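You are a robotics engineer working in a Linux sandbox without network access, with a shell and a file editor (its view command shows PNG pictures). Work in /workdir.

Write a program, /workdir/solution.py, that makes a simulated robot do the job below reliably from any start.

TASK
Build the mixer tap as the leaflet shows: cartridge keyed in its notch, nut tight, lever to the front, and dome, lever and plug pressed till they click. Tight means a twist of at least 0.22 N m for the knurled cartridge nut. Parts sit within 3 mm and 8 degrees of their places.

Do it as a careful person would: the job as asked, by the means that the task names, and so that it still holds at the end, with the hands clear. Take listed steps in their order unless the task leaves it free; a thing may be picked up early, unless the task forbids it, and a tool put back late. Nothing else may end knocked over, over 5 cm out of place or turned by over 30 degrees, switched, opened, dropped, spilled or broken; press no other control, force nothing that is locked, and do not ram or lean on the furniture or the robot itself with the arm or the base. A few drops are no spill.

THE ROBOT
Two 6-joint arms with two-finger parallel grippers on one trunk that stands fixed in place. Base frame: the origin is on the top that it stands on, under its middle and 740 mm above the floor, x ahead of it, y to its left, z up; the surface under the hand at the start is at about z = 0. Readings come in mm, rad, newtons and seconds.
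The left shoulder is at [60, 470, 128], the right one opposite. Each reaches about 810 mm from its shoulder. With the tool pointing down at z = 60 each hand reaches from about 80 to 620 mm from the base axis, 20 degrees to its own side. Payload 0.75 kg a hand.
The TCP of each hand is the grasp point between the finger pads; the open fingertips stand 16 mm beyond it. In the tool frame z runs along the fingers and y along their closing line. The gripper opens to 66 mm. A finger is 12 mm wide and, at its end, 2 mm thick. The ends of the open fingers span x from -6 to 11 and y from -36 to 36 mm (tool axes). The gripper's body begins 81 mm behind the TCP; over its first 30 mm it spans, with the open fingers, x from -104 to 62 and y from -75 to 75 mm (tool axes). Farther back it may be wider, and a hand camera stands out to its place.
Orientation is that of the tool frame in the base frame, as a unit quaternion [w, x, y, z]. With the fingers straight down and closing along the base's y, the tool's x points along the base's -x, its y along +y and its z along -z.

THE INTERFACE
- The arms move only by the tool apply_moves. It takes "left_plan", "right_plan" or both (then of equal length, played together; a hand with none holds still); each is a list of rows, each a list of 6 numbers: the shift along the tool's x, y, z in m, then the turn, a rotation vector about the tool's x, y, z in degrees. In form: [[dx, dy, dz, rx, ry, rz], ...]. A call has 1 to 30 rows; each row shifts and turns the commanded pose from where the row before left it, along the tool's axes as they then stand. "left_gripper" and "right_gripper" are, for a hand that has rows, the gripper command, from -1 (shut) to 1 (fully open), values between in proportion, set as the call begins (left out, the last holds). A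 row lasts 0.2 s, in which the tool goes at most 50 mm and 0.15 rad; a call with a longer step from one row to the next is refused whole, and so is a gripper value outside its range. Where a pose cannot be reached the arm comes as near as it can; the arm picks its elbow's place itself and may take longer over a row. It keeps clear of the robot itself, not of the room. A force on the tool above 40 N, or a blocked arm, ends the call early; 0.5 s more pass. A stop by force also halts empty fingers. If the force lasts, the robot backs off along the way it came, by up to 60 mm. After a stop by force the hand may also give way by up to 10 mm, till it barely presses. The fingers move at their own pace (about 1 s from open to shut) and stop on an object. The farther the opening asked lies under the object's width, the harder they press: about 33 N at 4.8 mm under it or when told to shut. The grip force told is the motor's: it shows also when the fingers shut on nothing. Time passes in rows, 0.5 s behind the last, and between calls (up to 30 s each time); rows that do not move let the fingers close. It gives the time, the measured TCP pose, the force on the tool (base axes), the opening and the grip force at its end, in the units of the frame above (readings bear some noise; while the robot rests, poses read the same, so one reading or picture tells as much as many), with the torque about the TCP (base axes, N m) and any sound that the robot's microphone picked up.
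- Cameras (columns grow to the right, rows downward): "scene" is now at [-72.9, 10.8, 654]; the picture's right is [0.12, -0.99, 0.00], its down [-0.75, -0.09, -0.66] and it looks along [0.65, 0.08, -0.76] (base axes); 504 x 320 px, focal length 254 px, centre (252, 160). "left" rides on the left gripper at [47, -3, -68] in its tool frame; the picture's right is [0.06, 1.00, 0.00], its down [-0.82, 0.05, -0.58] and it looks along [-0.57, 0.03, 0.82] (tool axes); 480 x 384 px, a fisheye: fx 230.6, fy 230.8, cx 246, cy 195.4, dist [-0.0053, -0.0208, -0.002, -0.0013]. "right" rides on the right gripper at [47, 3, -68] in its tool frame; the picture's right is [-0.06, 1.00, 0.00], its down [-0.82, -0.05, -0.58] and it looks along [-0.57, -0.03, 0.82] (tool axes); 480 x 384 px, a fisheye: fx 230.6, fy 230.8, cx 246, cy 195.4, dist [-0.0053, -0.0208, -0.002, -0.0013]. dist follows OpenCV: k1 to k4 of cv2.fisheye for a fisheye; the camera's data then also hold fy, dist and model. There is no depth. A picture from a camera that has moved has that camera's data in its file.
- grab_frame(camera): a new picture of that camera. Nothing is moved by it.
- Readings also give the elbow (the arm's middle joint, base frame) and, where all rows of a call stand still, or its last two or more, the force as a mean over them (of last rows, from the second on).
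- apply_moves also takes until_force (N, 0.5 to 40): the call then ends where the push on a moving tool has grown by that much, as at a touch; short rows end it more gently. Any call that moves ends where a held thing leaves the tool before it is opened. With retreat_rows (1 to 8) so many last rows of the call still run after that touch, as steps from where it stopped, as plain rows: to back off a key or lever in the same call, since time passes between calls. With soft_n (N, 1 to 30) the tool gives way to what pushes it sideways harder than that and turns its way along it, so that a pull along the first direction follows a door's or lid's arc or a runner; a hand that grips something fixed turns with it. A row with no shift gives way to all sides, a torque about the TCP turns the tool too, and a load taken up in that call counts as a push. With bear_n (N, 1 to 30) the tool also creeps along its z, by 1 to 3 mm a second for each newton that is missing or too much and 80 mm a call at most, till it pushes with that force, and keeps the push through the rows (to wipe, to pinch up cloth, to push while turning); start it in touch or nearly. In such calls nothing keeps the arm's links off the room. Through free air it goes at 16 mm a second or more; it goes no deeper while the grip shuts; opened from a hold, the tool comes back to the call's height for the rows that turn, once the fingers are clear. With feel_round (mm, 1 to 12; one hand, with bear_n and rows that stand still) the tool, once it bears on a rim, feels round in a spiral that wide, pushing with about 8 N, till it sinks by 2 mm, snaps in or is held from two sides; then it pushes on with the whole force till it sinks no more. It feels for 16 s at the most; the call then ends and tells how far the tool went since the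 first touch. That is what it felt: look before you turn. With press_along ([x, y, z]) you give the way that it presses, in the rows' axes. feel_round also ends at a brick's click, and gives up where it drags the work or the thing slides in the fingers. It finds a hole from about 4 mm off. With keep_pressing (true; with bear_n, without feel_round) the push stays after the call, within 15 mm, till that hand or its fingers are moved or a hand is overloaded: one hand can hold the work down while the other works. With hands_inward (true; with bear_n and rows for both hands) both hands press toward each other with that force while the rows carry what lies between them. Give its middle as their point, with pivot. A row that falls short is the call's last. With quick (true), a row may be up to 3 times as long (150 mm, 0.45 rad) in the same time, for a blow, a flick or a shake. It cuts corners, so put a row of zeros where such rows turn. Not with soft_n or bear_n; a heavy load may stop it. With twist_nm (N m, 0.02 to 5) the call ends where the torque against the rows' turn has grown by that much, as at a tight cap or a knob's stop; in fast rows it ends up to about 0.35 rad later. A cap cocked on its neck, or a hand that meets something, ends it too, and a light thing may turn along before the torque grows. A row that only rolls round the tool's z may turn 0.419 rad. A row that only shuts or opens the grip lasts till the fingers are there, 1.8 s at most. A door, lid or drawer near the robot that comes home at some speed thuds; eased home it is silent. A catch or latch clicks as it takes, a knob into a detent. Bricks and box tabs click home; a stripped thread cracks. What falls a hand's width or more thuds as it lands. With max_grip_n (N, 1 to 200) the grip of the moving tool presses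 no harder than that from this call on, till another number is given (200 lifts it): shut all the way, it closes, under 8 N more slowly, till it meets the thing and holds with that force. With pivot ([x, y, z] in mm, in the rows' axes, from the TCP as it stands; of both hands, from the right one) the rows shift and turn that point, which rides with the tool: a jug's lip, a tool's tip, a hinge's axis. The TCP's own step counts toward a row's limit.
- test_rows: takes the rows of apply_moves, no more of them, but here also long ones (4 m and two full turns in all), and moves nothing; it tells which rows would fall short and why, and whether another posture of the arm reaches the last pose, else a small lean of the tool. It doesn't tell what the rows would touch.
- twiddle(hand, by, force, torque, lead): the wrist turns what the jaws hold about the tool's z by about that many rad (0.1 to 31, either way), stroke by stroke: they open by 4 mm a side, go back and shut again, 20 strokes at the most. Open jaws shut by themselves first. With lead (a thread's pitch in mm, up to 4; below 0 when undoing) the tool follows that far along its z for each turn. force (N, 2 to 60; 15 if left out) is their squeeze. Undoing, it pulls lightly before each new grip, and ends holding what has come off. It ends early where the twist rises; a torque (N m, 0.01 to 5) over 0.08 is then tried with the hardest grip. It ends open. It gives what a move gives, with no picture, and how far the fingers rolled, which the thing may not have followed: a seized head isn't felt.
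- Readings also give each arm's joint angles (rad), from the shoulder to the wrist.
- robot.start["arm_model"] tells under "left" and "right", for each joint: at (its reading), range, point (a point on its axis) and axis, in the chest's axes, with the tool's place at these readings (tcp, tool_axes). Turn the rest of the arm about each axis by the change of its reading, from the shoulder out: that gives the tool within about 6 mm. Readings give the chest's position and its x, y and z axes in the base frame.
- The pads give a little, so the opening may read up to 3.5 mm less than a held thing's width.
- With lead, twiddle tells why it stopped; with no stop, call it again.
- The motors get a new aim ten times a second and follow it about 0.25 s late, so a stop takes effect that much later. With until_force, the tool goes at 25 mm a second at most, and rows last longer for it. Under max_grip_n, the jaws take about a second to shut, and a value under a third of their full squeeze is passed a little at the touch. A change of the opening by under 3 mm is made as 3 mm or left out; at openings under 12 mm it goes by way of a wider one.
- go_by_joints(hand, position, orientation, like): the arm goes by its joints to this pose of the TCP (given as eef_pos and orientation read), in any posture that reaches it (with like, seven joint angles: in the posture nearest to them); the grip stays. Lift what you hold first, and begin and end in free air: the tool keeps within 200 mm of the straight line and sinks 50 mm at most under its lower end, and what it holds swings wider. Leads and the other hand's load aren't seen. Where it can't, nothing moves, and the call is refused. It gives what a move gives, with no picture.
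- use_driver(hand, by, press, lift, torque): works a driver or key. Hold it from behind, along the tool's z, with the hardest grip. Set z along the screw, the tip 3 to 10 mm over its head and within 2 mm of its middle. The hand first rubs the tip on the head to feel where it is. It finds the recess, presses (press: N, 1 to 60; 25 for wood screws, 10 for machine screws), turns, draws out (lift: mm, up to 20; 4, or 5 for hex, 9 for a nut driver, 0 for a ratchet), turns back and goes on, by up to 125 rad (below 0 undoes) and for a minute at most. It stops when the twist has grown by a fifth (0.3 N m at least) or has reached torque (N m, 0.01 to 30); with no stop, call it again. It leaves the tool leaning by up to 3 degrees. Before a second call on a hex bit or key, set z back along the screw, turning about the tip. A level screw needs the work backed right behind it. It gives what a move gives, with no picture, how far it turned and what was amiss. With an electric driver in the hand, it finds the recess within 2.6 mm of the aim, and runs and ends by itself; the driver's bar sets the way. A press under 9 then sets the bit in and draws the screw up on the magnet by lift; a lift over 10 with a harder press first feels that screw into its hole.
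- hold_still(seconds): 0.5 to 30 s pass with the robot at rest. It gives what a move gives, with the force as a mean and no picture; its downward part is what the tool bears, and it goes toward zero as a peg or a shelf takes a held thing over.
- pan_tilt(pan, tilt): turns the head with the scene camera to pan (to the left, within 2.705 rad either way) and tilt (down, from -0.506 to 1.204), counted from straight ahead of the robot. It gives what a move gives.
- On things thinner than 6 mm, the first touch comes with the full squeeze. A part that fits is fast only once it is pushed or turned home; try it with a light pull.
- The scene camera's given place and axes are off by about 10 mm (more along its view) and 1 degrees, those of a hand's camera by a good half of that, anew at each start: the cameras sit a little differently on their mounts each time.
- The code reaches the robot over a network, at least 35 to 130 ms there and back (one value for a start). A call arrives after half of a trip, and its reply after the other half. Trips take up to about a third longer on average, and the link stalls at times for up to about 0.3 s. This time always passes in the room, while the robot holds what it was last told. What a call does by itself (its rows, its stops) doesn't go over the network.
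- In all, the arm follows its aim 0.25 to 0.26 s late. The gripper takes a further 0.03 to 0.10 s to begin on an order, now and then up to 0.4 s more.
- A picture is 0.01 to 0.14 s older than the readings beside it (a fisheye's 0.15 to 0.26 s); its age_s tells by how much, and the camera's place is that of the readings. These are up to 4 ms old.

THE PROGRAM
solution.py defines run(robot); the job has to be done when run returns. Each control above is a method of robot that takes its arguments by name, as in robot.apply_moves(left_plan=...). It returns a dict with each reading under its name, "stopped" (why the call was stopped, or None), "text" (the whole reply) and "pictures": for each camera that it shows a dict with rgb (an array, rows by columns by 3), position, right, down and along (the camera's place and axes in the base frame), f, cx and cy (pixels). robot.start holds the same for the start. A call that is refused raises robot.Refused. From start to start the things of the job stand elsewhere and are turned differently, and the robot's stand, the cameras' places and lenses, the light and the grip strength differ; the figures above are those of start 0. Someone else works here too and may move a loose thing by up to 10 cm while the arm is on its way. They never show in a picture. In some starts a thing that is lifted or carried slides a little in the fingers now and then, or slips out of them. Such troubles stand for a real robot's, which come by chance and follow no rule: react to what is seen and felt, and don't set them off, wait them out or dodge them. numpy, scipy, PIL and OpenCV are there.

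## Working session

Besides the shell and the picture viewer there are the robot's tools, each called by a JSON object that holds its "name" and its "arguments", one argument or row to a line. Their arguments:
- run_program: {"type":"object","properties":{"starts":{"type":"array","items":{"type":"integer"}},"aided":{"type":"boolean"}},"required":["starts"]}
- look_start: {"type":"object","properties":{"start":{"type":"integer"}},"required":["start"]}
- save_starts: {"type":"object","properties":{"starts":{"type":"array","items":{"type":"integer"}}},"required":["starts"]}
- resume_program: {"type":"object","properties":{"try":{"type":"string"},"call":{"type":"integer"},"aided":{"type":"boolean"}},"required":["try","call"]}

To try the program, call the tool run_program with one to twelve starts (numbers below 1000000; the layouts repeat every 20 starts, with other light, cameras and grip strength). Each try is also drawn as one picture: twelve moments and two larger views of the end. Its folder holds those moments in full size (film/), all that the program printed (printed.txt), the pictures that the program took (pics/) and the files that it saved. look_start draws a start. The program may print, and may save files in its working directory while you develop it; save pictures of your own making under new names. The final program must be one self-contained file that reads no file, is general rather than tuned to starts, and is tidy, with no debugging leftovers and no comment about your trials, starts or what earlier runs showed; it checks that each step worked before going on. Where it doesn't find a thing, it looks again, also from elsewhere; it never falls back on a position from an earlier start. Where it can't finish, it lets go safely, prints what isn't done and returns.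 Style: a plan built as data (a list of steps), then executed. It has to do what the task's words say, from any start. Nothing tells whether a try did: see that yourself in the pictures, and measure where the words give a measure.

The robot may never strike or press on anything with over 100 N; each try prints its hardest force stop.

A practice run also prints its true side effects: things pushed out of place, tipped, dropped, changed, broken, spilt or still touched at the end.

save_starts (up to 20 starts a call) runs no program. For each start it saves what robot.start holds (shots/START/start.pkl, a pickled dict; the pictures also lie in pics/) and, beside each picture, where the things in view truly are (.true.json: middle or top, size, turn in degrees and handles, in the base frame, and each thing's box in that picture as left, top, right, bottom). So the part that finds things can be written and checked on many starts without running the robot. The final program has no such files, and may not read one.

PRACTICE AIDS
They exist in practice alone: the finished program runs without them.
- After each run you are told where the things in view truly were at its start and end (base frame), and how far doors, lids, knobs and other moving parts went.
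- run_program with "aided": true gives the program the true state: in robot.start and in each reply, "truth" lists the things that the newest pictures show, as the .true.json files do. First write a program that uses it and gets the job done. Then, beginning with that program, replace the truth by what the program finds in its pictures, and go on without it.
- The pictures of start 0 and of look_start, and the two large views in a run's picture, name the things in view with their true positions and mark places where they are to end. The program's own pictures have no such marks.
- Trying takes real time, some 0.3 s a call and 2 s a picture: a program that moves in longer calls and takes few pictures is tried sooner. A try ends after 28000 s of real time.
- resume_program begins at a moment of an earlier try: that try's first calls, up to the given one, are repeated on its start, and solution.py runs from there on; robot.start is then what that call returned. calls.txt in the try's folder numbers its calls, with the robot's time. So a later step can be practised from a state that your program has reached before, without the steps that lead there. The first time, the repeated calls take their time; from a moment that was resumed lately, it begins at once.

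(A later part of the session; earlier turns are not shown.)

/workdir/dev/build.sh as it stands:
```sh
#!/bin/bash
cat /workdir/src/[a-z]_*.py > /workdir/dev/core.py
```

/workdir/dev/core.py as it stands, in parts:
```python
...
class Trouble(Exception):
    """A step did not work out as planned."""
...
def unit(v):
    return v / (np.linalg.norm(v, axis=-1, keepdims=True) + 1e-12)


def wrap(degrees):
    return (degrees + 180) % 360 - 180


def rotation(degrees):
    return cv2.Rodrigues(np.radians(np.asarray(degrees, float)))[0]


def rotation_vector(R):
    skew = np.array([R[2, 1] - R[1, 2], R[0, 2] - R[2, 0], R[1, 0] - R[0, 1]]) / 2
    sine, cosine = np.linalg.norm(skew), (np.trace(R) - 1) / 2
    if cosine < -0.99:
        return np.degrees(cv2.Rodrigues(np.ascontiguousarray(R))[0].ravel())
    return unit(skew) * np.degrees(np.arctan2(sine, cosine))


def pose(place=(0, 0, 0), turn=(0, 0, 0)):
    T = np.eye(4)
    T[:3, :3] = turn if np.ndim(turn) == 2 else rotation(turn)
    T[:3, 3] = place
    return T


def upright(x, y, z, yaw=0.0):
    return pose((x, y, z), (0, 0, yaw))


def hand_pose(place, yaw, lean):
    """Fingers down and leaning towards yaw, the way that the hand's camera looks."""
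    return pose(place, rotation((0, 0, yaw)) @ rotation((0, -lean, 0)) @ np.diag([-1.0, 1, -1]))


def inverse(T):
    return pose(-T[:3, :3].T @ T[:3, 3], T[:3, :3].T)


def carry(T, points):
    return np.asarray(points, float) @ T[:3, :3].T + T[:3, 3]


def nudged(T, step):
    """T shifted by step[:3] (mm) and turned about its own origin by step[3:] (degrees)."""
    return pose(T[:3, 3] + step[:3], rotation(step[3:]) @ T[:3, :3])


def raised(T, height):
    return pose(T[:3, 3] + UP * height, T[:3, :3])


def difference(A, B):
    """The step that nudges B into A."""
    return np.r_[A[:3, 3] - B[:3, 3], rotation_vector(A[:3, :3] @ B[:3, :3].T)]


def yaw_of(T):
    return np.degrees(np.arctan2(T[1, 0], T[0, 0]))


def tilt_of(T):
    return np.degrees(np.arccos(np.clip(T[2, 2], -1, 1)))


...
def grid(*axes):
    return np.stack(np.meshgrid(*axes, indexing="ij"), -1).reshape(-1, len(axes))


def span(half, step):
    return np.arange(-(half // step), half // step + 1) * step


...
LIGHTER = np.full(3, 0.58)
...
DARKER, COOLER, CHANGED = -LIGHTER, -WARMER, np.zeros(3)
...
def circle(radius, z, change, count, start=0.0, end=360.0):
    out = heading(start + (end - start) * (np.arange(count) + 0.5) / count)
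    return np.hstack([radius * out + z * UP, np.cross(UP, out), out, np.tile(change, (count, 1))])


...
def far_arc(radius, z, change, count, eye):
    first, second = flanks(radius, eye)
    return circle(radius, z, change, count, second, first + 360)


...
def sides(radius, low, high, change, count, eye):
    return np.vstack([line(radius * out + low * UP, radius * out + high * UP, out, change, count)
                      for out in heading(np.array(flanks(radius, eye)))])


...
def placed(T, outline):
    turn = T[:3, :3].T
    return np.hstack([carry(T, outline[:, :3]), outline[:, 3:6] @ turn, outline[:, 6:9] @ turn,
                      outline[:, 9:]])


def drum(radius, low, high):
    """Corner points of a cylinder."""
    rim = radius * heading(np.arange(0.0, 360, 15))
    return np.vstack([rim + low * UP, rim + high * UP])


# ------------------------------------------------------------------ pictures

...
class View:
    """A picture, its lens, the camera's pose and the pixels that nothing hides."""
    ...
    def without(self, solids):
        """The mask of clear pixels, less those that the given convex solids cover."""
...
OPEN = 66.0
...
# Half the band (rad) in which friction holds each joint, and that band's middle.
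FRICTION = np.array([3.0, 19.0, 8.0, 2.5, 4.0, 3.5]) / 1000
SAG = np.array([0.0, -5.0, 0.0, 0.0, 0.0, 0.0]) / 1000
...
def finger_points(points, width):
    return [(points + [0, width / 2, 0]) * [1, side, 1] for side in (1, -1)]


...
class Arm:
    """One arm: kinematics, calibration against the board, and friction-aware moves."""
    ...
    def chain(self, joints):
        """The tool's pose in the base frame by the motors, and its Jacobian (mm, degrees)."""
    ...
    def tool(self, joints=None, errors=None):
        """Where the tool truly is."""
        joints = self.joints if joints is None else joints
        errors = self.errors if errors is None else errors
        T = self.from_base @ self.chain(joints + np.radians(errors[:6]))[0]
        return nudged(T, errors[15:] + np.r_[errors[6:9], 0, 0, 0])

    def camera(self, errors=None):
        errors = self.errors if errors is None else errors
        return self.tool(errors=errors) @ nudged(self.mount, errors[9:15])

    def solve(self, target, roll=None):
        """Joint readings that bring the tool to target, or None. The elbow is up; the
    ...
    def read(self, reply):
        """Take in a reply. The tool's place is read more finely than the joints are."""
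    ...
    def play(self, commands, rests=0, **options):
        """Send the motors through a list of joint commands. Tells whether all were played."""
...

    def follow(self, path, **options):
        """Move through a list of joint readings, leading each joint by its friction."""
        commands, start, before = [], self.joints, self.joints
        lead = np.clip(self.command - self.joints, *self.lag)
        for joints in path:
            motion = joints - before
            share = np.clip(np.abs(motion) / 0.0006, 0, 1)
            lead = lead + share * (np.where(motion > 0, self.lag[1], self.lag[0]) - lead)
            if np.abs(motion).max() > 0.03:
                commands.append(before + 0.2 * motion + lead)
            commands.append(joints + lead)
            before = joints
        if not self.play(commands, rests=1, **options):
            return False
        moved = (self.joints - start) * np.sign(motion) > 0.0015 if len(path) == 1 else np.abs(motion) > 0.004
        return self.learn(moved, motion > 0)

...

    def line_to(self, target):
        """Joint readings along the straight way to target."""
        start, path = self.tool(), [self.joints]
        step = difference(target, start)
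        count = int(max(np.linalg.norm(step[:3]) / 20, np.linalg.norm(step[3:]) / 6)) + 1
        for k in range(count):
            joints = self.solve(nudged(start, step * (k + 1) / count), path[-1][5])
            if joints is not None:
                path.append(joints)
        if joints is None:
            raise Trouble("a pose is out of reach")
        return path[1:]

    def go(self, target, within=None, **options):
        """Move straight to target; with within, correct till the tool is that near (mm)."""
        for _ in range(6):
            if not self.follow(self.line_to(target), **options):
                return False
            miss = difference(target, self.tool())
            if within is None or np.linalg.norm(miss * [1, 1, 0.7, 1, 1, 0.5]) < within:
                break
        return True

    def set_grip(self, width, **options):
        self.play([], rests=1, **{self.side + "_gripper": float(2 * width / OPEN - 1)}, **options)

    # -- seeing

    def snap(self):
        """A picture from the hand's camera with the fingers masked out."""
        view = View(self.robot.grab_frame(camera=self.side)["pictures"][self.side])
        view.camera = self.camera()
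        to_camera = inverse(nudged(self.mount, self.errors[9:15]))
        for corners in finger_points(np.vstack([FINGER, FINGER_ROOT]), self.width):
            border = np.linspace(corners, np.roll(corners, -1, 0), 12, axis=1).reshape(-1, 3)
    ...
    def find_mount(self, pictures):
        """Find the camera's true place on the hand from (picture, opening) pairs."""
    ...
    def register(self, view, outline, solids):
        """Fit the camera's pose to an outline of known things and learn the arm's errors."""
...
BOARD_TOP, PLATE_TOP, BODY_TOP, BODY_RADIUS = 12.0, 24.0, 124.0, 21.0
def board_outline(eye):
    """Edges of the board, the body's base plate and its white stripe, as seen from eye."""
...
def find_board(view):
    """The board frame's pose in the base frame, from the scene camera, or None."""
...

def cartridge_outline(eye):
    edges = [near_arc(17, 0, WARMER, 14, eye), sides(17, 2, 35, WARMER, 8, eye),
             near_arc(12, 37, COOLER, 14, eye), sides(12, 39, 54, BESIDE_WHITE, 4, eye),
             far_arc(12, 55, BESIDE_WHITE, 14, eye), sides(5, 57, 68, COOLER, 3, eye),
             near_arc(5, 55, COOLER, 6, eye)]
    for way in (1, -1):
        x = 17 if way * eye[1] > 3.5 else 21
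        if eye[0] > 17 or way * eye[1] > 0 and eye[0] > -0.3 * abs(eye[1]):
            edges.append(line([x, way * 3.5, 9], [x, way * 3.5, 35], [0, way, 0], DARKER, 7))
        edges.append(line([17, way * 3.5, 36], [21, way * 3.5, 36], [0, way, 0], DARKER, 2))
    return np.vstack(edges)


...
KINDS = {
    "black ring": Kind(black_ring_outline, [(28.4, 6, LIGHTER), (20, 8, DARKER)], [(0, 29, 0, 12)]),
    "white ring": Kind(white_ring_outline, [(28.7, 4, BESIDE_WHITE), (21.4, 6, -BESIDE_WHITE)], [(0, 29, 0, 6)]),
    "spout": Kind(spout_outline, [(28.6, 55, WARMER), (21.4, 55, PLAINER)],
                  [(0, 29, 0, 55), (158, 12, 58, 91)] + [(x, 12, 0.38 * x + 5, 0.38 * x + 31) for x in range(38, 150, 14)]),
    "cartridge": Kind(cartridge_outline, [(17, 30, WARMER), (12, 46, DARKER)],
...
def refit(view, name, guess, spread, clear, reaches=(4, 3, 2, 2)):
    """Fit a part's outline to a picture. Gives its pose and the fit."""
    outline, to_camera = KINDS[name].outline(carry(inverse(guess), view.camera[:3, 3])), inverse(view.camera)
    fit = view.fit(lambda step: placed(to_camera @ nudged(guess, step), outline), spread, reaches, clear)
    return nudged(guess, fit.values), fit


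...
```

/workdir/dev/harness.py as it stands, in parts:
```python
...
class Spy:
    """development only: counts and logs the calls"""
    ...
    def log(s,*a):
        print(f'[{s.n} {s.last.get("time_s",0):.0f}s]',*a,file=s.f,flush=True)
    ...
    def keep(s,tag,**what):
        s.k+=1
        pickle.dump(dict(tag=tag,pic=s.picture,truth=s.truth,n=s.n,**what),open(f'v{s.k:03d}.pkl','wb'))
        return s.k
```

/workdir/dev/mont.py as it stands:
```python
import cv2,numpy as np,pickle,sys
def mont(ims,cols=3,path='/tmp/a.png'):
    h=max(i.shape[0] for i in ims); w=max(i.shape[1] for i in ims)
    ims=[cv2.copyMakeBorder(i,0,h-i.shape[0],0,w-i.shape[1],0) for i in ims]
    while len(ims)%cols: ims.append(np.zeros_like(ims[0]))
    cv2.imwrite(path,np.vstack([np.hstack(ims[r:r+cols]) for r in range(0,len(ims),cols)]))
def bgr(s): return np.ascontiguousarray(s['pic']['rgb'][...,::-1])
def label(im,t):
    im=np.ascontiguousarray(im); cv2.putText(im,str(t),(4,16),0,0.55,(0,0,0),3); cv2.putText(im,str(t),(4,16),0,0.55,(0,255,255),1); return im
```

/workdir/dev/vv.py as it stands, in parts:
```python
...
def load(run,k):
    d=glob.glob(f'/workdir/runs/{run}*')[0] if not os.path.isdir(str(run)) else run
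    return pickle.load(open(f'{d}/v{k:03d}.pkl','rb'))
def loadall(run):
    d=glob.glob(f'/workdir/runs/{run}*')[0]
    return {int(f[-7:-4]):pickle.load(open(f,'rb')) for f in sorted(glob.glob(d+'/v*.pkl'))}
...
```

View /tmp/a.png

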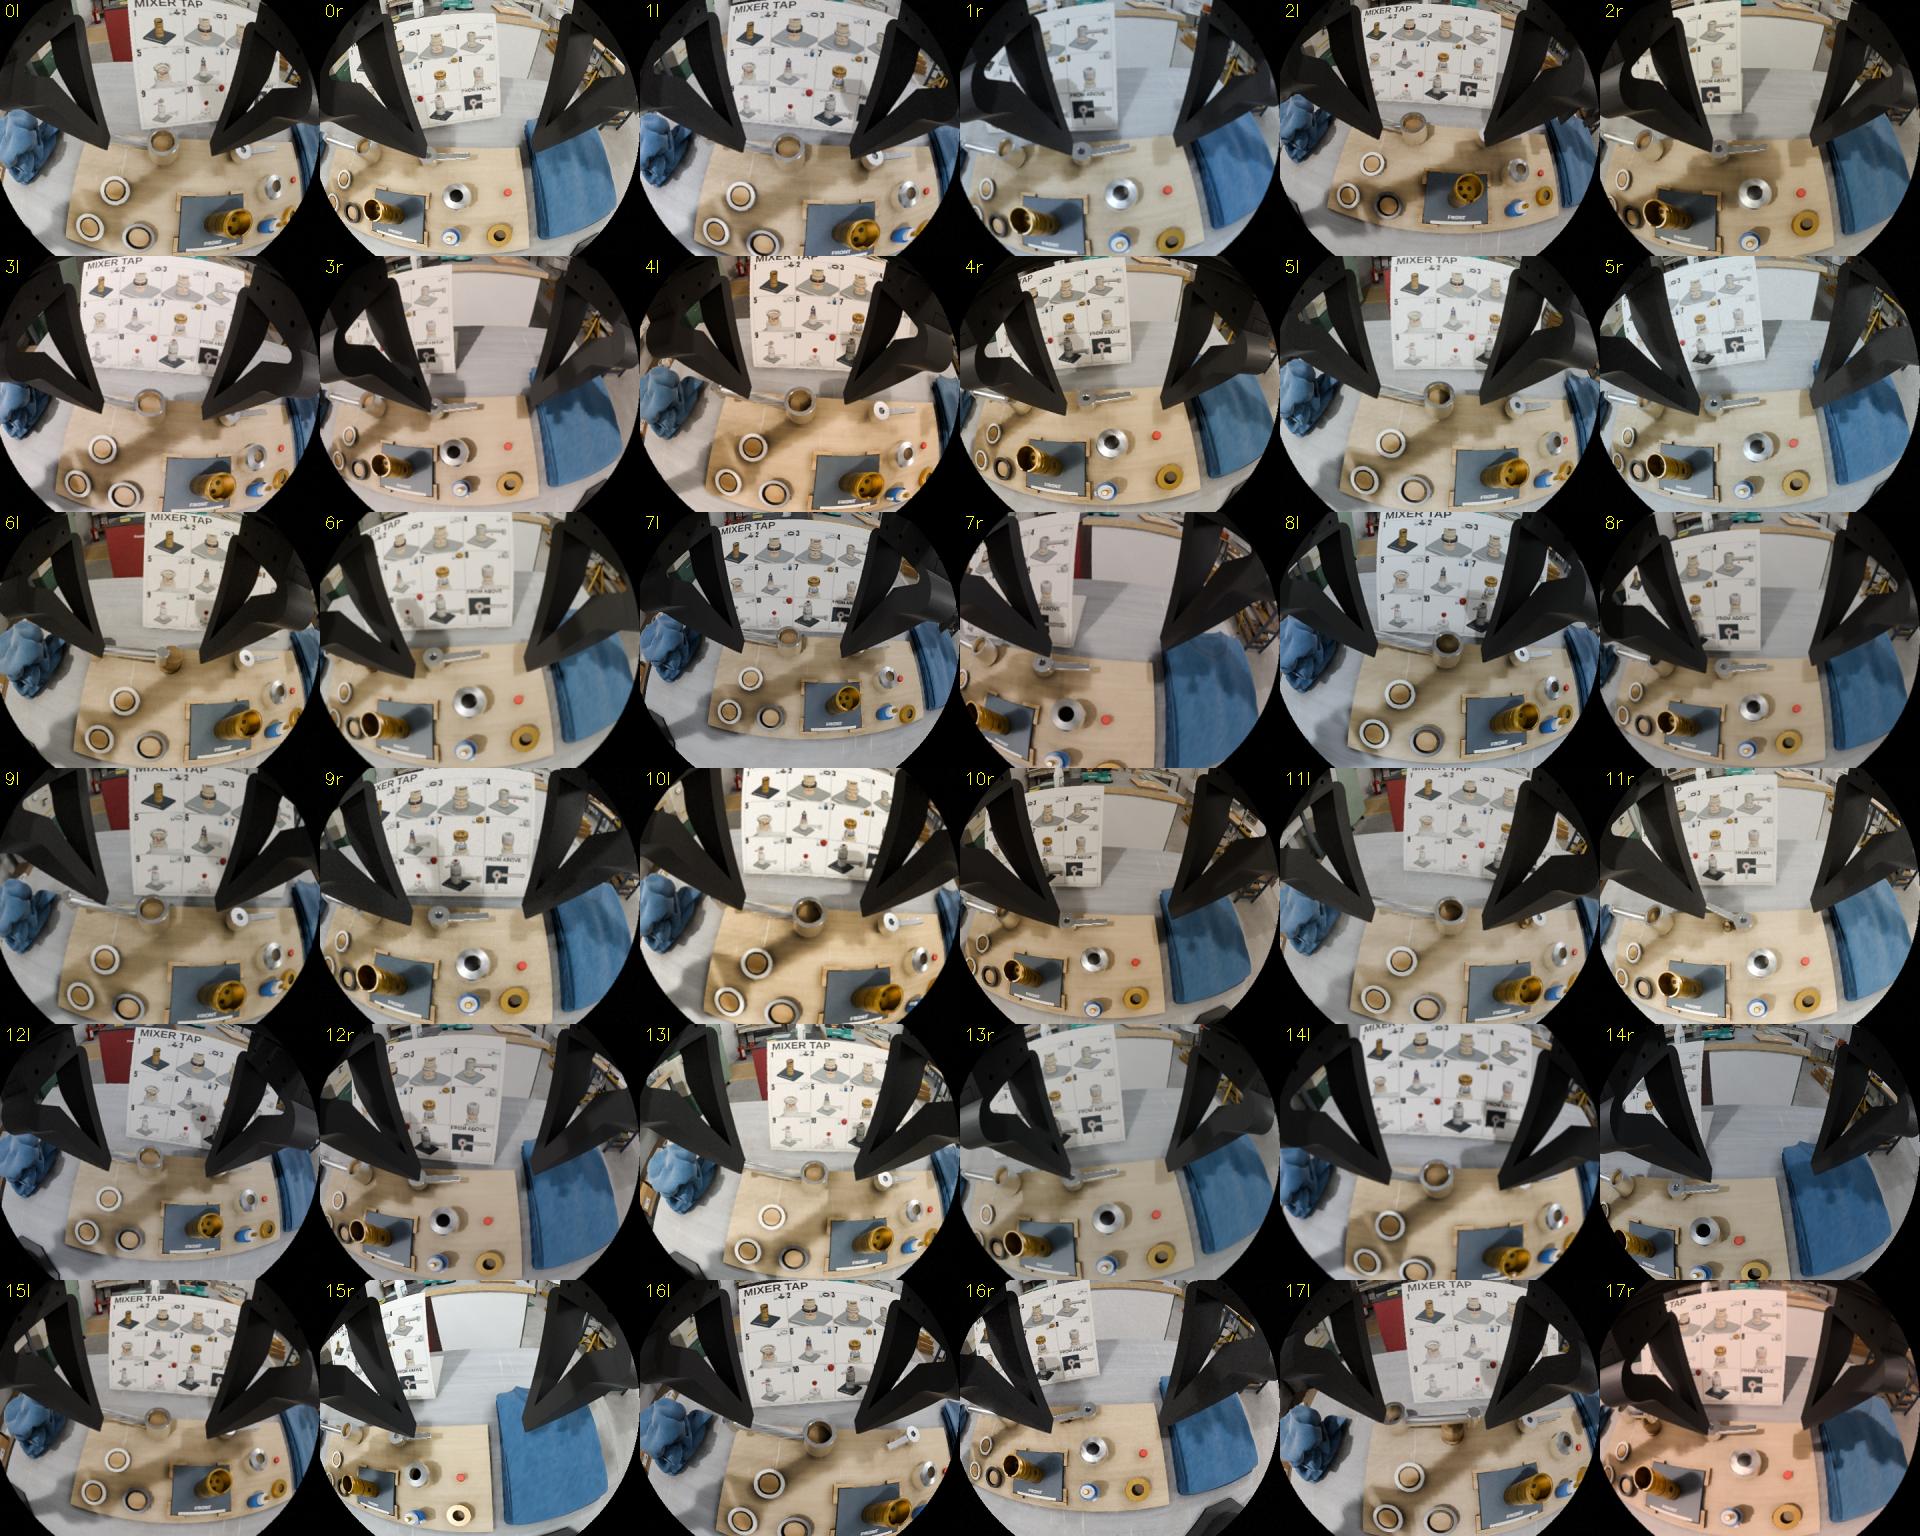

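```bash
cd /workdir; python3 - <<'E'
p='src/c_arm.py';s=open(p).read()
a=s.index('    def follow(self, path');b=s.index('    def line_to(')
s=s[:a]+'''    def follow(self, path, free=True, **options):
        """Move through a list of joint readings, leading each joint by its friction.
        In free air, what is left over corrects the friction bands."""
        commands, before = [], self.joints
        for joints in path:
            motion = joints - before
            drive = np.clip(motion / 0.0012, -1, 1)
            lead = self.lag.mean(0) + drive * (self.lag[1] - self.lag[0]) / 2
            if np.abs(motion).max() > 0.03:
                commands.append(before + 0.2 * motion + lead)
            commands.append(joints + lead)
            before = joints
        if not self.play(commands, rests=1, **options):
            return False
        if free:
            miss = np.clip(before - self.joints, -FRICTION, FRICTION) * (np.abs(drive) > 0.5)
            self.lag += miss * np.where([drive < 0, drive > 0], 0.5, 0.2)
            half = np.clip((self.lag[1] - self.lag[0]) / 2, 0.6 * FRICTION, 1.3 * FRICTION)
            self.lag = self.lag.mean(0) + [-half, half]
        return True

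'''+s[b:]
a=s.index('    def go(self');b=s.index('    def set_grip(')
s=s[:a]+'''    def go(self, target, within=None, **options):
        """Move straight to target; with within, correct till the tool is that near (mm)."""
        for _ in range(8):
            if not self.follow(self.line_to(target), **options):
                return False
            miss = difference(target, self.tool())
            if within is None or np.linalg.norm(miss * [1, 1, 0.4, 0.7, 0.7, 0.3]) < within:
                break
        return True

    def resync(self):
        """Make the commanded pose known again after a call that moved it by itself."""
        T = self.chain(self.joints + self.lag.mean(0))[0]
        turn = np.radians(rotation_vector(T[:3, :3]))
        half = np.linalg.norm(turn) / 2
        self.command = self.joints + self.lag.mean(0)
        self.read(self.robot.go_by_joints(hand=self.side, position=T[:3, 3].tolist(),
                                          orientation=[float(np.cos(half)), *(np.sin(half) * unit(turn)).tolist()],
                                          like=list(self.reply[self.side + "_joint angles"])))

'''+s[b:]
s=s.replace("FRICTION = np.array([3.0, 19.0, 8.0, 2.5, 4.0, 3.5]) / 1000","FRICTION = np.array([2.5, 18.0, 6.5, 2.5, 3.5, 3.5]) / 1000")
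open(p,'w').write(s)
E
cat > src/f_job.py <<'E'


# ------------------------------------------------------------------ room to move

def hand_points(width):
    """Points on the outside of a hand, in its tool frame."""
    rings = [(16, -5, 10, 3), (4, -11, 14, 11), (-8, -15, 17, 16), (-20, -18, 19, 20), (-34, -25, 25, 25),
             (-48, -31, 31, 30), (-60, -25, 22, 28)]
    fingers = np.vstack([grid(np.linspace(back, front, 4), [0, thick], [z]) for z, back, front, thick in rings])
    return np.vstack(finger_points(fingers, width) + [
        grid([-24, -2, 20], span(78, 13), [-70, -98]), grid([38, 50, 63], [-11, 0, 11], [-66, -90]),
        grid([-120, -102, -84, -65, -42], [-26, 0, 26], [-88, -135]), grid([-42, 0, 42], [-42, 0, 42], [-150, -200])])


def clearance(points, solids):
    """How far points stay from upright cylinders (x, y, radius, bottom, top) and the leaflet."""
    x, y, z = points.T[..., None]
    gaps = np.maximum(np.hypot(x - solids[:, 0], y - solids[:, 1]) - solids[:, 2],
                      np.maximum(solids[:, 3] - z, z - solids[:, 4]))
    return min(gaps.min(), (212 + 0.42 * z - x).min())


class Part:
    """A part of the tap and what is known of its pose."""

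    def __init__(self, name, where):
        self.name, self.pose, self.fitted = name, where, False

    def solids(self, where=None):
        where = self.pose if where is None else where
        return np.array([[*carry(where, [x, 0, (low + high) / 2])[:2], radius,
                          carry(where, [x, 0, low])[2], carry(where, [x, 0, high])[2]]
                         for x, radius, low, high in KINDS[self.name].solids])

    def hulls(self, where=None):
        where = self.pose if where is None else where
        return [carry(where, drum(radius, low, high) + [x, 0, 0]) for x, radius, low, high in KINDS[self.name].solids]


# grip: radius, and the heights between which the pads hold it; lean: the best lean of the hand;
# entry: the height of the part's underside where it first meets the tap; seat: where it ends.
Step = namedtuple("Step", "name grip lean entry seat")


def grip_pose(step, yaw, lean, lowest=-np.inf):
    """The tool's pose in the frame of the part that it holds."""
    _, low, high = step.grip
    low = max(low, lowest)
    middle, slant = (max(low, 0) + high) / 2, np.radians(lean)
    inset = (middle - low - 5.5 * abs(np.sin(slant))) / np.cos(slant)
    return hand_pose((0, 0, middle), yaw, lean) @ pose((-2.5, 0, inset - 16))


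def ground_at(place):
    return BOARD_TOP if -100 < place[0] < 210 and abs(place[1]) < 315 else 0.0


class Job:
    def __init__(self, robot):
        self.robot, self.parts, self.axis = robot, [], np.zeros(2)
        self.arms = [Arm(robot, side) for side in ("left", "right")]

    def note(self, *words):
        self.robot.log(*words)

    # -- the room

    def solids(self, but=None):
        fixed = [[*self.axis, BODY_RADIUS, 0, BODY_TOP], [0, 0, 55, 0, PLATE_TOP], [100, 470, 120, 0, 160]]
        fixed += [[x, y, 26, 0, PLATE_TOP] for x in (-38, 38) for y in (-48, 48)]
        return np.vstack([fixed] + [part.solids() for part in self.parts if part is not but])

    def hulls(self, but=None):
        return [drum(22, PLATE_TOP, BODY_TOP + 1)] + [hull for part in self.parts if part is not but for hull in part.hulls()]

    def home(self, arm, out=330):
        return hand_pose((-40, out if arm.side == "left" else -out, 260), 0, 0)

    def travel(self, arm, target, load=None):
        """Go over everything to target; load is the part in the hand."""
        for other in self.arms:
            if other is not arm and np.linalg.norm(other.tool()[:3, 3] - self.home(other)[:3, 3]) > 30:
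                self.route(other, self.home(other))
        self.route(arm, target, load)

    def route(self, arm, target, load=None):
        start, points, solids = arm.tool(), hand_points(arm.width), self.solids(load)
        if load is not None:
            points = np.vstack([points] + [hull[::2] for hull in load.hulls(load.in_hand)])

        def lifted(T, height):
            while height > T[2, 3] and arm.solve(raised(T, height - T[2, 3])) is None:
                height -= 10
            return raised(T, max(height - T[2, 3], 0))

        def gap(a, b):
            return min(clearance(carry(arm.tool(joints), points), solids) for joints in np.linspace(a, b, 14))

        if arm.solve(target) is None:
            raise Trouble("a pose is out of reach")
        ways = []
        for detour in ([], [arm.solve(self.home(arm, 200))]):
            for height in range(int(max(start[2, 3], target[2, 3], 70)), 300, 20):
                first, last = lifted(start, height), lifted(target, height)
                rise = arm.line_to(first) if first[2, 3] > start[2, 3] + 3 else []
                corners = [(rise or [arm.joints])[-1], *detour, arm.solve(last)]
                ways.append((min(map(gap, corners, corners[1:])), rise + corners[1:], last))
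                if ways[-1][0] > 14:
                    break
            if ways[-1][0] > 14:
                break
        room, path, last = max(ways or [(0, [arm.solve(target)], target)], key=lambda way: way[0])
        self.note("route", arm.side, target[:3, 3], "room", round(room), "top", round(last[2, 3]))
        if not arm.follow(path) or last[2, 3] > target[2, 3] + 1 and not arm.go(target):
            raise Trouble(f"the {arm.side} arm was stopped on its way")

    def look(self, arm, load=None, tag=""):
        """A picture whose camera pose is checked against the board."""
        if load is not None:
            load.pose = arm.tool() @ load.in_hand
        view = arm.snap()
        before = view.camera
        ok = arm.register(view, board_outline(view.camera[:3, 3]), self.hulls())
        if load is not None:
            load.pose = arm.tool() @ load.in_hand
        k = self.robot.keep(tag, view=view, side=arm.side, tool=arm.tool(), width=arm.width,
                            parts=[(p.name, p.pose) for p in self.parts])
        self.note("look", k, tag, ok and (round(view.fit_info.hits), round(float(view.fit_info.share), 2)), difference(view.camera, before))
        return view

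    def calibrate(self):
        board = find_board(View(self.robot.start["pictures"]["scene"]))
        for arm in self.arms:
            arm.from_base = inverse(board)
            arm.find_mount([(self.robot.start["pictures"][arm.side], OPEN)])
            self.look(arm, tag="start")
        for arm, way in zip(self.arms, (1, -1)):
            arm.follow([arm.solve(self.home(arm))])
        for arm, way in zip(self.arms, (1, -1)):
            for place, yaw, lean in (((20, 170, 230), 0, 0), ((110, 170, 200), 0, 5), ((90, 200, 200), -70, 0),
                                     ((-10, 50, 200), -60, 10)):
                target = hand_pose(np.array(place) * [1, way, 1], yaw * way, lean)
                if arm.solve(target) is not None:
                    self.travel(arm, target)
                    self.look(arm, tag="survey")

    # -- taking a part

    def strain(self, arm, tool):
        """How far a pose stretches the arm beyond comfort."""
        wrist = carry(inverse(arm.from_base) @ tool, [0, 0, -200])
        return max(np.linalg.norm(wrist - arm.pivots[1]) - 545, 0)

    def plan_grip(self, step, part, arms):
        """Choose the arm, its hold on the part, and the part's yaw on the tap."""
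        others, options = self.solids(part), []
        lowest = ground_at(part.pose[:3, 3]) + 1.5 - part.pose[2, 3]
        for arm in arms:
            shoulder = carry(arm.from_base, arm.pivots[1])
            outward = [np.degrees(np.arctan2(*(place - shoulder[:2])[::-1])) for place in (part.pose[:2, 3], self.axis)]
            for yaw, lean in grid(np.arange(-180, 180, 10), np.arange(0, 36, 5)):
                hold = grip_pose(step, yaw, lean, lowest)
                ends = {"spout": (135, 150, 165, 180), "cartridge": (180,), "lever": (180,)}.get(step.name, [outward[1] - yaw])
                for end in ends:
                    over = upright(*self.axis, step.entry + 25, end) @ hold
                    cost = 0.6 * abs(lean - step.lean) + 0.06 * abs(wrap(yaw_of(part.pose) + yaw - outward[0])) \
                        + 0.08 * abs(wrap(end + yaw - outward[1])) + 0.4 * self.strain(arm, over) \
                        + 0.4 * self.strain(arm, raised(part.pose @ hold, 50))
                    if step.name == "cartridge":
                        cost += 0.15 * abs(wrap(yaw - 180))
                    if step.name in ("spout", "lever"):
                        cost += 0.15 * abs(abs(abs(yaw) - 90) - 90)
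                    options.append((cost, arm, hold, end))
        hand, best = hand_points(min(2 * step.grip[0] + 22, OPEN)), None
        own = part.solids()[1:] if step.name in ("spout", "lever") else np.zeros((0, 5))
        for cost, arm, hold, end in sorted(options, key=lambda option: option[0]):
            if best is not None and cost > best[0]:
                break
            take, put = part.pose @ hold, upright(*self.axis, step.entry, end) @ hold
            if any(arm.solve(T) is None for T in (take, raised(take, 55), put, raised(put, 20))):
                continue
            room = min(clearance(carry(raised(take, up), hand), np.vstack([others, own])) for up in (0, 25, 50))
            cost += 2 * max(12 - room, 0)
            if room > 1 and (best is None or cost < best[0]):
                best = (cost, arm, hold, end, room)
        if best is None:
            raise Trouble(f"there is no way to take the {step.name}")
        self.note("plan", step.name, best[1].side, "cost", round(best[0]), "room", round(best[4]), "end", round(best[3]),
                  "hand yaw", round(wrap(yaw_of(part.pose @ best[2]) + 180)), "lean", round(180 - tilt_of(best[2])))
        return best[1:4]

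    def spot(self, arm, part, spread):
        """Look at a loose part and correct its pose."""
        view = self.look(arm, tag="spot " + part.name)
        clear = view.without([hull for hull in self.hulls(part) if hull[:, 2].max() > part.pose[2, 3] + 60])
        where, fit = refit(view, part.name, part.pose, np.diag(spread) ** 2, clear, (8, 6, 4, 3, 2))
        where, fit = refit(view, part.name, where, np.diag(spread) ** 2, clear, (3, 2, 2))
        self.note("   spot", where[:3, 3], difference(where, part.pose), round(fit.hits), round(fit.share, 2))
        part.pose = where

    def take(self, step, part):
        arm, hold, end = self.plan_grip(step, part, self.arms)
        arm.set_grip(min(2 * step.grip[0] + 22, OPEN))
        tilt = 2 if step.name in ("spout", "lever") else 0.3
        self.travel(arm, raised(part.pose @ hold, 55))
        self.spot(arm, part, [5, 5, 1.5, tilt, tilt, 5])
        arm.go(raised(part.pose @ hold, step.grip[2] - step.grip[1] + 8))
        self.spot(arm, part, [2, 2, 1, tilt, tilt, 3])
        arm.go(raised(part.pose @ hold, step.grip[2] - step.grip[1] + 3), within=1)
        arm.go(part.pose @ hold, within=1)
        self.spot(arm, part, [1, 1, 1, tilt, tilt, 2])
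        self.note("   at", difference(part.pose @ hold, arm.tool()))
        arm.set_grip(0)
        self.note("   shut", arm.width, arm.reply[arm.side + "_grip_force"], difference(part.pose @ hold, arm.tool()))
        part.in_hand = inverse(arm.tool()) @ part.pose
        self.check_hold(arm, part)
        arm.go(raised(arm.tool(), 52 if step.name == "spout" else 30), free=False)
        self.check_hold(arm, part)
        return arm, end

    def check_hold(self, arm, part):
        """Look how the part sits in the hand."""
        view = self.look(arm, part, "hold " + part.name)
        axes = np.kron(np.eye(2), arm.tool()[:3, :3])
        spread = axes @ np.diag([2.0, 1, 2, 1.5, 4, 2]) ** 2 @ axes.T
        where, fit = refit(view, part.name, part.pose, spread, view.clear, (8, 6, 4, 3, 2))
        where, fit = refit(view, part.name, where, spread, view.clear, (3, 2, 2))
        self.note("   hold", arm.width, axes.T @ difference(where, part.pose), round(fit.hits), round(fit.share, 2),
                  "in hand", (inverse(arm.tool()) @ where)[:3, 3], "tilt", round(tilt_of(where), 1))
        part.pose, part.in_hand = where, inverse(arm.tool()) @ where
        return view

    # -- putting it on

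    def aim(self, arm, part, z, yaw, shift=(0, 0)):
        return upright(*(self.axis + shift), z, yaw) @ inverse(part.in_hand)

    def state(self, arm, part, what):
        where = arm.tool() @ part.in_hand
        self.note("   ", what, where[:3, 3] - [*self.axis, 0], "tilt", round(tilt_of(where), 1), "yaw", round(yaw_of(where), 1), "F", arm.force, "w", arm.width)
        return where[2, 3]

    def find_axis(self, view, part):
        top = np.vstack([circle(17.9, BODY_TOP - 1, LIGHTER, 30), sides(BODY_RADIUS, 45, 120, COOLER, 20, view.camera[:3, 3]),
                         far_arc(20.5, BODY_TOP, COOLER, 20, view.camera[:3, 3])])
        to_camera = inverse(view.camera)
        fit = view.fit(lambda shift: placed(to_camera @ upright(*shift, 0), top), np.eye(2) * 1.5 ** 2, (4, 3, 2, 2), view.without(part.hulls()))
        self.note("   axis", fit.values, round(fit.hits), round(fit.share, 2))
        return fit.values

    def bring(self, step, arm, part, end):
        over = self.aim(arm, part, step.entry + 20, end)
        self.travel(arm, nudged(over, np.r_[45 * unit(over[:3, 0] * [1, 1, 0]), 0, 0, 0]), part)
        view = self.check_hold(arm, part)
        self.find_axis(view, part)
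        arm.go(self.aim(arm, part, step.entry + 10, end))
        self.check_hold(arm, part)
        arm.go(self.aim(arm, part, step.entry + 3, end), within=0.6)
        self.state(arm, part, "over")

    def lower(self, step, arm, part, end, heights):
        for z in heights:
            arm.go(self.aim(arm, part, z, end), free=False)
            self.state(arm, part, f"down {z}")

    def release(self, step, arm, part):
        self.look(arm, part, "before release")
        arm.set_grip(min(arm.width + 14, OPEN))
        self.look(arm, None, "released")
        part.pose, part.fitted = upright(*self.axis, step.seat, yaw_of(part.pose)), True
        arm.go(raised(arm.tool(), max(step.entry + 35 - arm.tool()[2, 3], 25)))
        self.look(arm, None, "after")
E
cat >> dev/harness.py <<'E'
def save(job,name):
    r=job.robot;job.robot=None
    for a in job.arms:a.robot=None
    pickle.dump((job,r.n),open(f'ck_{name}.pkl','wb'));job.robot=r
    for a in job.arms:a.robot=r
    r.log('CHECKPOINT',name,'call',r.n)
def restore(robot,path):
    job,n=pickle.load(open(path,'rb'));job.robot=Spy(robot,n)
    for a in job.arms:a.robot=job.robot
    return job
def true_parts(truth):
    from core import upright,pose,rotation,carry
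    y0=[t for t in truth if t['name']=='tap body'][0]['centre'][1];out=[]
    for t in truth:
        n={'black base ring':'black ring','white slide ring':'white ring','swivel spout':'spout','blue tap cartridge':'cartridge','knurled cartridge nut':'nut','chrome dome':'dome','tap lever':'lever','red lever plug':'plug'}.get(t['name'])
        if not n: continue
        c=np.array(t['centre'])-[275,y0,0];yaw=t['yaw']-(90 if n in('cartridge','lever') else 0)
        off={'spout':(71,0,45.5),'lever':(37,0,19),'cartridge':(2,0,34.5)}.get(n,(0,0,t['size'][2]/2))
        T=pose(c,rotation((0,0,yaw))@rotation((0,t['tilt'] if n in('spout','lever') else 0,0)))@pose(-np.array(off))
        out.append((n,T))
    return out
def tell(robot,*names):
    y0=[t for t in robot.start['truth'] if t['name']=='tap body'] if robot.start.get('truth') else None
    for t in robot.truth or []:
        if any(n in t['name'] for n in names): robot.log('      TRUE',t['name'],t['centre'],t['yaw'],t['tilt'],t['foot_top_z'],{k:v for k,v in t.items() if k not in('name','centre','yaw','tilt','foot_top_z','size','box')})
E
cat > solution.py <<'E'
import sys; sys.path.insert(0,'/workdir/dev')
from core import *
from harness import *
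def run(robot):
    robot=Spy(robot);job=Job(robot)
    job.parts=[Part(*p) for p in true_parts(robot.truth)]
    job.calibrate();save(job,'cal')
    for i,(st,zs) in enumerate([(Step('black ring',(28.4,-1,12),15,124,24),(120,114,100,70,48)),(Step('white ring',(28.7,-3.5,6),15,124,36),(120,114,100,70,50))]):
        part=[p for p in job.parts if p.name==st.name and not p.fitted][0]
        arm,end=job.take(st,part);tell(robot,st.name[:5])
        job.bring(st,arm,part,end);tell(robot,st.name[:5],'body');save(job,f'over{i}')
        job.lower(st,arm,part,end,zs)
        job.release(st,arm,part);tell(robot,st.name[:5],'body');save(job,f'done{i}')
E
bash dev/build.sh
```

```text
(no output)
```

{"name": "run_program", "arguments": {
  "starts": [0],
  "aided": true
}}

```text
start 0: the program ran to its end; ended at 137 s after 110 calls; force stops 2, the hardest at 52 N; side effects: none; picture: runs/010_start0/film.png
truly, at the start (base frame, mm): black base ring middle [245.0, 145.0, 26.0], turned -90.0 degrees; white slide ring middle [245.0, 240.0, 23.0], turned -90.0 degrees; white slide ring middle [330.0, 200.0, 23.0], turned -90.0 degrees; swivel spout middle [420.0, 187.0, 60.0], turned 90.0 degrees; blue tap cartridge middle [244.0, -116.0, 47.0], turned -55.0 degrees; knurled cartridge nut middle [245.0, -210.0, 22.0], turned -90.0 degrees; chrome dome middle [330.0, -125.0, 35.0], turned -90.0 degrees; tap lever middle [420.0, -93.0, 37.0], turned 0.0 degrees; red lever plug middle [341.0, -234.0, 19.0], turned -95.0 degrees; tap body middle [275.0, 10.0, 68.0], turned -90.0 degrees; tap parts board middle [330.0, 10.0, 28.0], turned -90.0 degrees; mixer tap leaflet middle [619.0, -17.0, 133.0], turned -78.0 degrees; folded blue t-shirt middle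 [391.0, -447.0, 29.0], turned -89.0 degrees; blue work t-shirt middle [378.0, 479.0, 54.0], its own corners (two of the hem, then the upper outer ends) [[467.0, 449.0, 2.0], [418.0, 468.0, 1.0], [481.0, 540.0, 16.0], [451.0, 522.0, 5.0]], the middle of its top edge [349.0, 484.0, 98.0], 10% lying open; folded blue t-shirt middle [397.0, -443.0, 9.0], turned -91.0 degrees
truly, at the end (base frame, mm): black base ring middle [328.0, -71.0, 25.0], turned 177.0 degrees; white slide ring middle [246.0, 239.0, 23.0], turned -71.0 degrees; white slide ring middle [331.0, 198.0, 23.0], turned -90.0 degrees; swivel spout middle [421.0, 185.0, 60.0], turned 90.0 degrees; blue tap cartridge middle [244.0, -118.0, 47.0], turned -55.0 degrees; knurled cartridge nut middle [246.0, -212.0, 22.0], turned -90.0 degrees; chrome dome middle [331.0, -128.0, 35.0], turned -90.0 degrees; tap lever middle [421.0, -96.0, 36.0], turned 0.0 degrees; red lever plug middle [342.0, -236.0, 19.0], turned -95.0 degrees; tap body middle [276.0, 7.0, 68.0], turned -90.0 degrees; tap parts board middle [331.0, 8.0, 28.0], turned -90.0 degrees; folded blue t-shirt middle [391.0, -447.0, 29.0], turned -89.0 degrees; folded blue t-shirt middle [397.0, -443.0, 9.0], turned -91.0 degrees; mixer tap leaflet middle [619.0, -17.0, 133.0], turned -78.0 degrees
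```

```bash
cd /workdir; cat $(ls -d runs/* | tail -1)/log.txt | cut -c1-220
```

```text
[1 0s] look 1 start (120, 0.93) [ 0.88 24.17  1.96  0.05  0.66  1.98]
[2 0s] look 2 start (142, 0.9) [ 5.93 20.51  0.1  -2.22 -0.73  2.95]
[4 8s] route left [ 20. 170. 230.] room 86 top 262
[7 11s] look 3 survey (117, 0.92) [ 0.7   0.82  0.04 -0.11  0.17  0.07]
[7 11s] route left [110. 170. 200.] room 105 top 230
[10 14s] look 4 survey (62, 0.8) [-1.22 -0.22  0.02 -0.   -0.2  -0.1 ]
[10 14s] route left [ 90. 200. 200.] room 81 top 200
[12 18s] look 5 survey (112, 0.88) [ 0.3  -1.17  0.51  0.3   0.08  0.11]
[12 18s] route left [-10.  50. 200.] room 58 top 200
[14 20s] look 6 survey (97, 0.74) [ 1.79  0.63  0.02  0.16  0.28 -0.05]
[14 20s] route left [-40. 330. 260.] room 84 top 260
[15 25s] route right [  20. -170.  230.] room 122 top 262
[18 28s] look 7 survey (137, 0.86) [ 1.46 -0.9   0.72  0.05  0.2  -0.25]
[18 28s] route right [ 110. -170.  200.] room 105 top 229
[21 32s] look 8 survey (74, 0.81) [-0.76  0.13  0.07 -0.07  0.04  0.2 ]
[21 32s] route right [  90. -200.  200.] room 101 top 200
[23 35s] look 9 survey (114, 0.88) [-0.15 -0.19 -0.4   0.13 -0.1  -0.14]
[23 35s] route right [-10. -50. 200.] room 58 top 200
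[25 37s] look 10 survey (105, 0.84) [ 0.57 -1.16  0.26 -0.02  0.18  0.08]
[25 37s] CHECKPOINT cal call 25
[25 37s] plan black ring left cost 0 room 23 end -95 hand yaw -60 lean 15
[26 38s] route right [ -40. -330.  260.] room 118 top 260
[27 42s] route left [-30.12 135.2   91.53] room 84 top 261
[30 50s] look 11 spot black ring (67, 0.79) [-0.31  0.32  0.36 -0.13 -0.07  0.04]
[30 50s]    spot [-28.16 134.13  17.04] [ 1.84 -0.87 -2.96  0.16  0.18 -0.05] 39 0.42
[32 51s] look 12 spot black ring (56, 0.74) [-0.24  0.29 -0.32  0.09  0.07 -0.02]
[32 51s]    spot [-29.05 135.68  20.46] [-0.89  1.56  3.42 -0.07  0.17  0.16] 34 0.36
[37 56s] look 13 spot black ring (60, 0.75) [ 0.14  0.3  -0.08 -0.01  0.06  0.03]
[37 56s]    spot [-29.68 136.9   21.03] [-0.63  1.22  0.57 -0.12 -0.25 -0.02] 31 0.35
[37 56s]    at [-0.36  0.26  0.73 -0.26 -0.2  -0.11]
[38 57s]    shut 54.4 33.2 [-0.27  0.27  1.71 -0.25 -0.27  0.12]
[39 57s] look 14 hold black ring (59, 0.82) [ 0.07  0.15 -0.09 -0.    0.02  0.  ]
[39 57s]    hold 54.4 [-0.85  0.32  0.77 -0.62 -0.95  0.26] 29 0.37 in hand [ 3.03  0.25 15.07] tilt 1.1
[41 59s] look 15 hold black ring (51, 0.82) [ 0.   -0.02  0.07 -0.04  0.   -0.01]
[41 59s]    hold 54.4 [ 0.75 -0.21 -0.88 -0.02  0.02 -0.03] 45 0.58 in hand [ 3.77  0.04 14.19] tilt 1.1
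[41 59s]       TRUE black base ring [246.0, 145.0, 56.0] -90.0 0 [50.0, 63.0] {}
[41 59s] route left [-19.17  40.38 158.68] room 20 top 159
[43 62s] look 16 hold black ring (79, 0.76) [ 0.21  0.01  0.34  0.11 -0.06  0.01]
[43 62s]    hold 54.4 [-0.03 -0.1   0.15  0.04  0.62 -0.03] 39 0.5 in hand [ 3.74 -0.06 14.34] tilt 0.7
[43 62s]    axis [0. 0.] 0 0.0
[45 64s] look 17 hold black ring (79, 0.71) [ 0.31 -0.26  0.15 -0.    0.04 -0.03]
[45 64s]    hold 54.4 [ 0.5   0.12 -0.91 -0.01  1.05  0.01] 45 0.58 in hand [ 4.24  0.05 13.43] tilt 1.6
[51 70s]     over [ -0.33  -0.34 126.76] tilt 0.2 yaw -94.6 F [-0.67  2.01 -2.  ] w 54.4
[51 70s]       TRUE black base ring [275.0, 8.0, 131.0] -95.0 1 [124.0, 137.0] {}
[51 70s]       TRUE tap body [275.0, 10.0, 68.0] -90.0 0 [12.0, 124.0] {}
[51 70s] CHECKPOINT over0 call 51
[52 72s]     down 120 [  0.25  -1.15 126.03] tilt 0.8 yaw -94.6 F [ 0.18 -1.2  14.8 ] w 54.4
[53 72s]     down 114 [  0.87  -2.56 126.17] tilt 1.5 yaw -94.6 F [-0.5  -0.29 17.9 ] w 54.4
[54 74s]     down 100 [  1.86  -4.25 122.88] tilt 3.1 yaw -94.7 F [-1.65  3.62 19.5 ] w 54.4
[55 76s]     down 70 [ 2.95 -3.92 83.57] tilt 2.4 yaw -94.6 F [-0.19  1.   12.4 ] w 48.6
[56 77s]     down 48 [ 3.97 -6.81 66.2 ] tilt 2.9 yaw -94.4 F [ 2.26 -2.53 14.7 ] w 46.2
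[57 77s] look 18 before release False [-0.06  0.01 -0.06 -0.03 -0.01  0.  ]
[59 78s] look 19 released (42, 0.68) [ 0.47  0.15 -0.4  -0.07  0.09 -0.02]
[61 82s] look 20 after (79, 0.71) [ 0.14 -0.11  0.3   0.08 -0.03 -0.02]
[61 82s]       TRUE black base ring [282.0, -2.0, 120.0] -115.0 58 [84.0, 156.0] {}
[61 82s]       TRUE tap body [275.0, 10.0, 68.0] -90.0 0 [12.0, 124.0] {}
[61 82s] CHECKPOINT done0 call 61
[61 82s] plan white ring left cost 0 room 45 end -105 hand yaw -50 lean 15
[62 82s] route left [-30.24 230.28  89.03] room 16 top 159
[65 87s] look 21 spot white ring (73, 0.73) [ 0.07 -1.04 -0.02 -0.2  -0.18 -0.  ]
[65 87s]    spot [-30.07 230.16  19.88] [-0.07  0.16 -0.12 -0.08 -0.02 -0.01] 71 0.85
[67 89s] look 22 spot white ring (55, 0.63) [-0.64 -0.64 -0.52  0.13  0.04  0.04]
[67 89s]    spot [-29.21 230.15  20.17] [ 0.85 -0.01  0.29 -0.22 -0.26  0.02] 58 0.72
[84 108s] look 23 spot white ring (58, 0.67) [-0.23 -0.2  -0.25 -0.04  0.02  0.  ]
[84 108s]    spot [-29.82 230.31  20.01] [-0.6   0.16 -0.17 -0.12 -0.14 -0.  ] 65 0.78
[84 108s]    at [-10.13  14.37  -3.91   4.62   3.14   0.12]
[85 109s]    shut 49.3 33.0 [-10.11  14.39  -4.06   4.54   3.21   0.2 ]
[86 109s] look 24 hold white ring (60, 0.78) [0.07 0.04 0.08 0.01 0.01 0.03]
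[86 109s]    hold 49.3 [ 0.62 -2.12 -0.07 -0.01 -0.07  0.01] 63 0.8 in hand [23.   -0.54 10.66] tilt 0.6
[87 111s]    >> apply_moves {} stopped in row 4 (left hand): the held thing left the tool; the commanded pose is now the measured one | stopped in row 4 (left hand): the held thing left the tool; the commanded pose is no
[88 111s] look 25 hold white ring (31, 0.83) [-0.09  0.24  0.15  0.    0.03 -0.05]
[88 111s]    hold 0.0 [ 0.27  0.45 -1.24  0.14 -3.7  -0.06] 6 0.08 in hand [23.28 -0.09  9.42] tilt 10.2
[88 111s]       TRUE white slide ring [245.0, 241.0, 23.0] -71.0 0 [20.0, 26.0] {}
[88 111s]       TRUE white slide ring [330.0, 200.0, 23.0] -90.0 0 [20.0, 26.0] {}
[88 111s] route left [-10.75  23.05 159.73] room 18 top 160
[90 116s] look 26 hold white ring (60, 0.83) [ 0.4   0.54  0.36  0.03 -0.05 -0.09]
[90 116s]    hold 0.0 [-1.05 -1.32 -1.43  0.33 -0.19 -0.2 ] 8 0.12 in hand [22.23 -1.41  7.99] tilt 1.5
[90 116s]    axis [0. 0.] 0 0.0
[92 118s] look 27 hold white ring (61, 0.88) [ 0.32  0.14 -0.08 -0.03  0.05 -0.04]
[92 118s]    hold 0.0 [-1.29  0.7   1.88 -0.64  4.68  0.39] 4 0.06 in hand [20.94 -0.71  9.87] tilt 4.1
[100 127s]     over [  2.67  -1.98 132.78] tilt 0.8 yaw -104.2 F [ 1.94 -4.33  1.5 ] w 0.0
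[100 127s]       TRUE white slide ring [245.0, 241.0, 23.0] -71.0 0 [20.0, 26.0] {}
[100 127s]       TRUE white slide ring [330.0, 200.0, 23.0] -90.0 0 [20.0, 26.0] {}
[100 127s]       TRUE tap body [275.0, 10.0, 68.0] -90.0 0 [12.0, 124.0] {}
[100 127s] CHECKPOINT over1 call 100
[101 128s]     down 120 [  3.55  -0.9  128.58] tilt 0.7 yaw -104.1 F [ 1.08 -1.22  2.2 ] w 0.0
[102 129s]     down 114 [  3.88  -1.36 125.46] tilt 1.1 yaw -104.5 F [-2.23  5.03  4.2 ] w 0.0
[103 130s]     down 100 [  3.82  -1.44 125.  ] tilt 2.3 yaw -104.4 F [-2.98  8.24 19.7 ] w 0.0
[104 132s]    >> apply_moves {} stopped in row 6 (left hand): the force on the tool passed its limit at 52 N (the readings are from after the stop); the commanded pose is now the measured one | stops so far: 1, the harde
[104 132s]     down 70 [  4.2   -2.3  124.51] tilt 4.2 yaw -104.5 F [-1.47  1.82 -0.6 ] w 0.0
[105 133s]    >> apply_moves {} stopped in row 4 (left hand): the force on the tool passed its limit at 49 N (the readings are from after the stop); the commanded pose is now the measured one | stops so far: 2, the harde
[105 133s]     down 50 [  5.4   -4.42 124.65] tilt 5.3 yaw -104.7 F [ 0.3 -0.   3.2] w 0.0
[106 133s] look 28 before release (62, 0.88) [-0.43  0.05  0.04 -0.03  0.08 -0.05]
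[107 134s]    >> apply_moves {'left_gripper': -0.5757575757575757} None | stops so far: 2, the hardest at 52 N
[108 134s] look 29 released (63, 0.81) [-0.05  0.05  0.08  0.03  0.03 -0.02]
[109 136s]    >> apply_moves {} None | stops so far: 2, the hardest at 52 N
[110 136s] look 30 after (73, 0.82) [ 0.13  0.07  0.03  0.11 -0.04 -0.04]
[110 136s]       TRUE white slide ring [246.0, 239.0, 23.0] -71.0 0 [20.0, 26.0] {}
[110 136s]       TRUE white slide ring [331.0, 198.0, 23.0] -90.0 0 [20.0, 26.0] {}
[110 136s]       TRUE tap body [276.0, 7.0, 68.0] -90.0 0 [12.0, 124.0] {}
[110 136s] CHECKPOINT done1 call 110
```

```bash
cd /workdir/dev; cat >> vv.py <<'E'
def outl(s,name,T): return placed(T,KINDS[name].outline(carry(inverse(T),s['view'].camera[:3,3])))
E
python3 - <<'E'
from vv import *
S=loadall('010')
ims=[]
for k in (11,12,13,14,15,16,17,18,20):
    s=S[k];T=s['parts'][0][1];v=s['view']
    if k<18:
      for _ in range(2): T,f=refit(v,'black ring',T,np.diag([2,2,2,2,2,2.])**2,v.clear,(6,4,3,2))
    e=v.camera[:3,3]
    ims.append(label(over(s,[outl(s,'black ring',T),circle(21,124,LIGHTER,40),sides(21,24,124,LIGHTER,20,e)],2,box=(80,10,400,270)),k))
mont(ims,3)
E
```

```text
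(no output)
```

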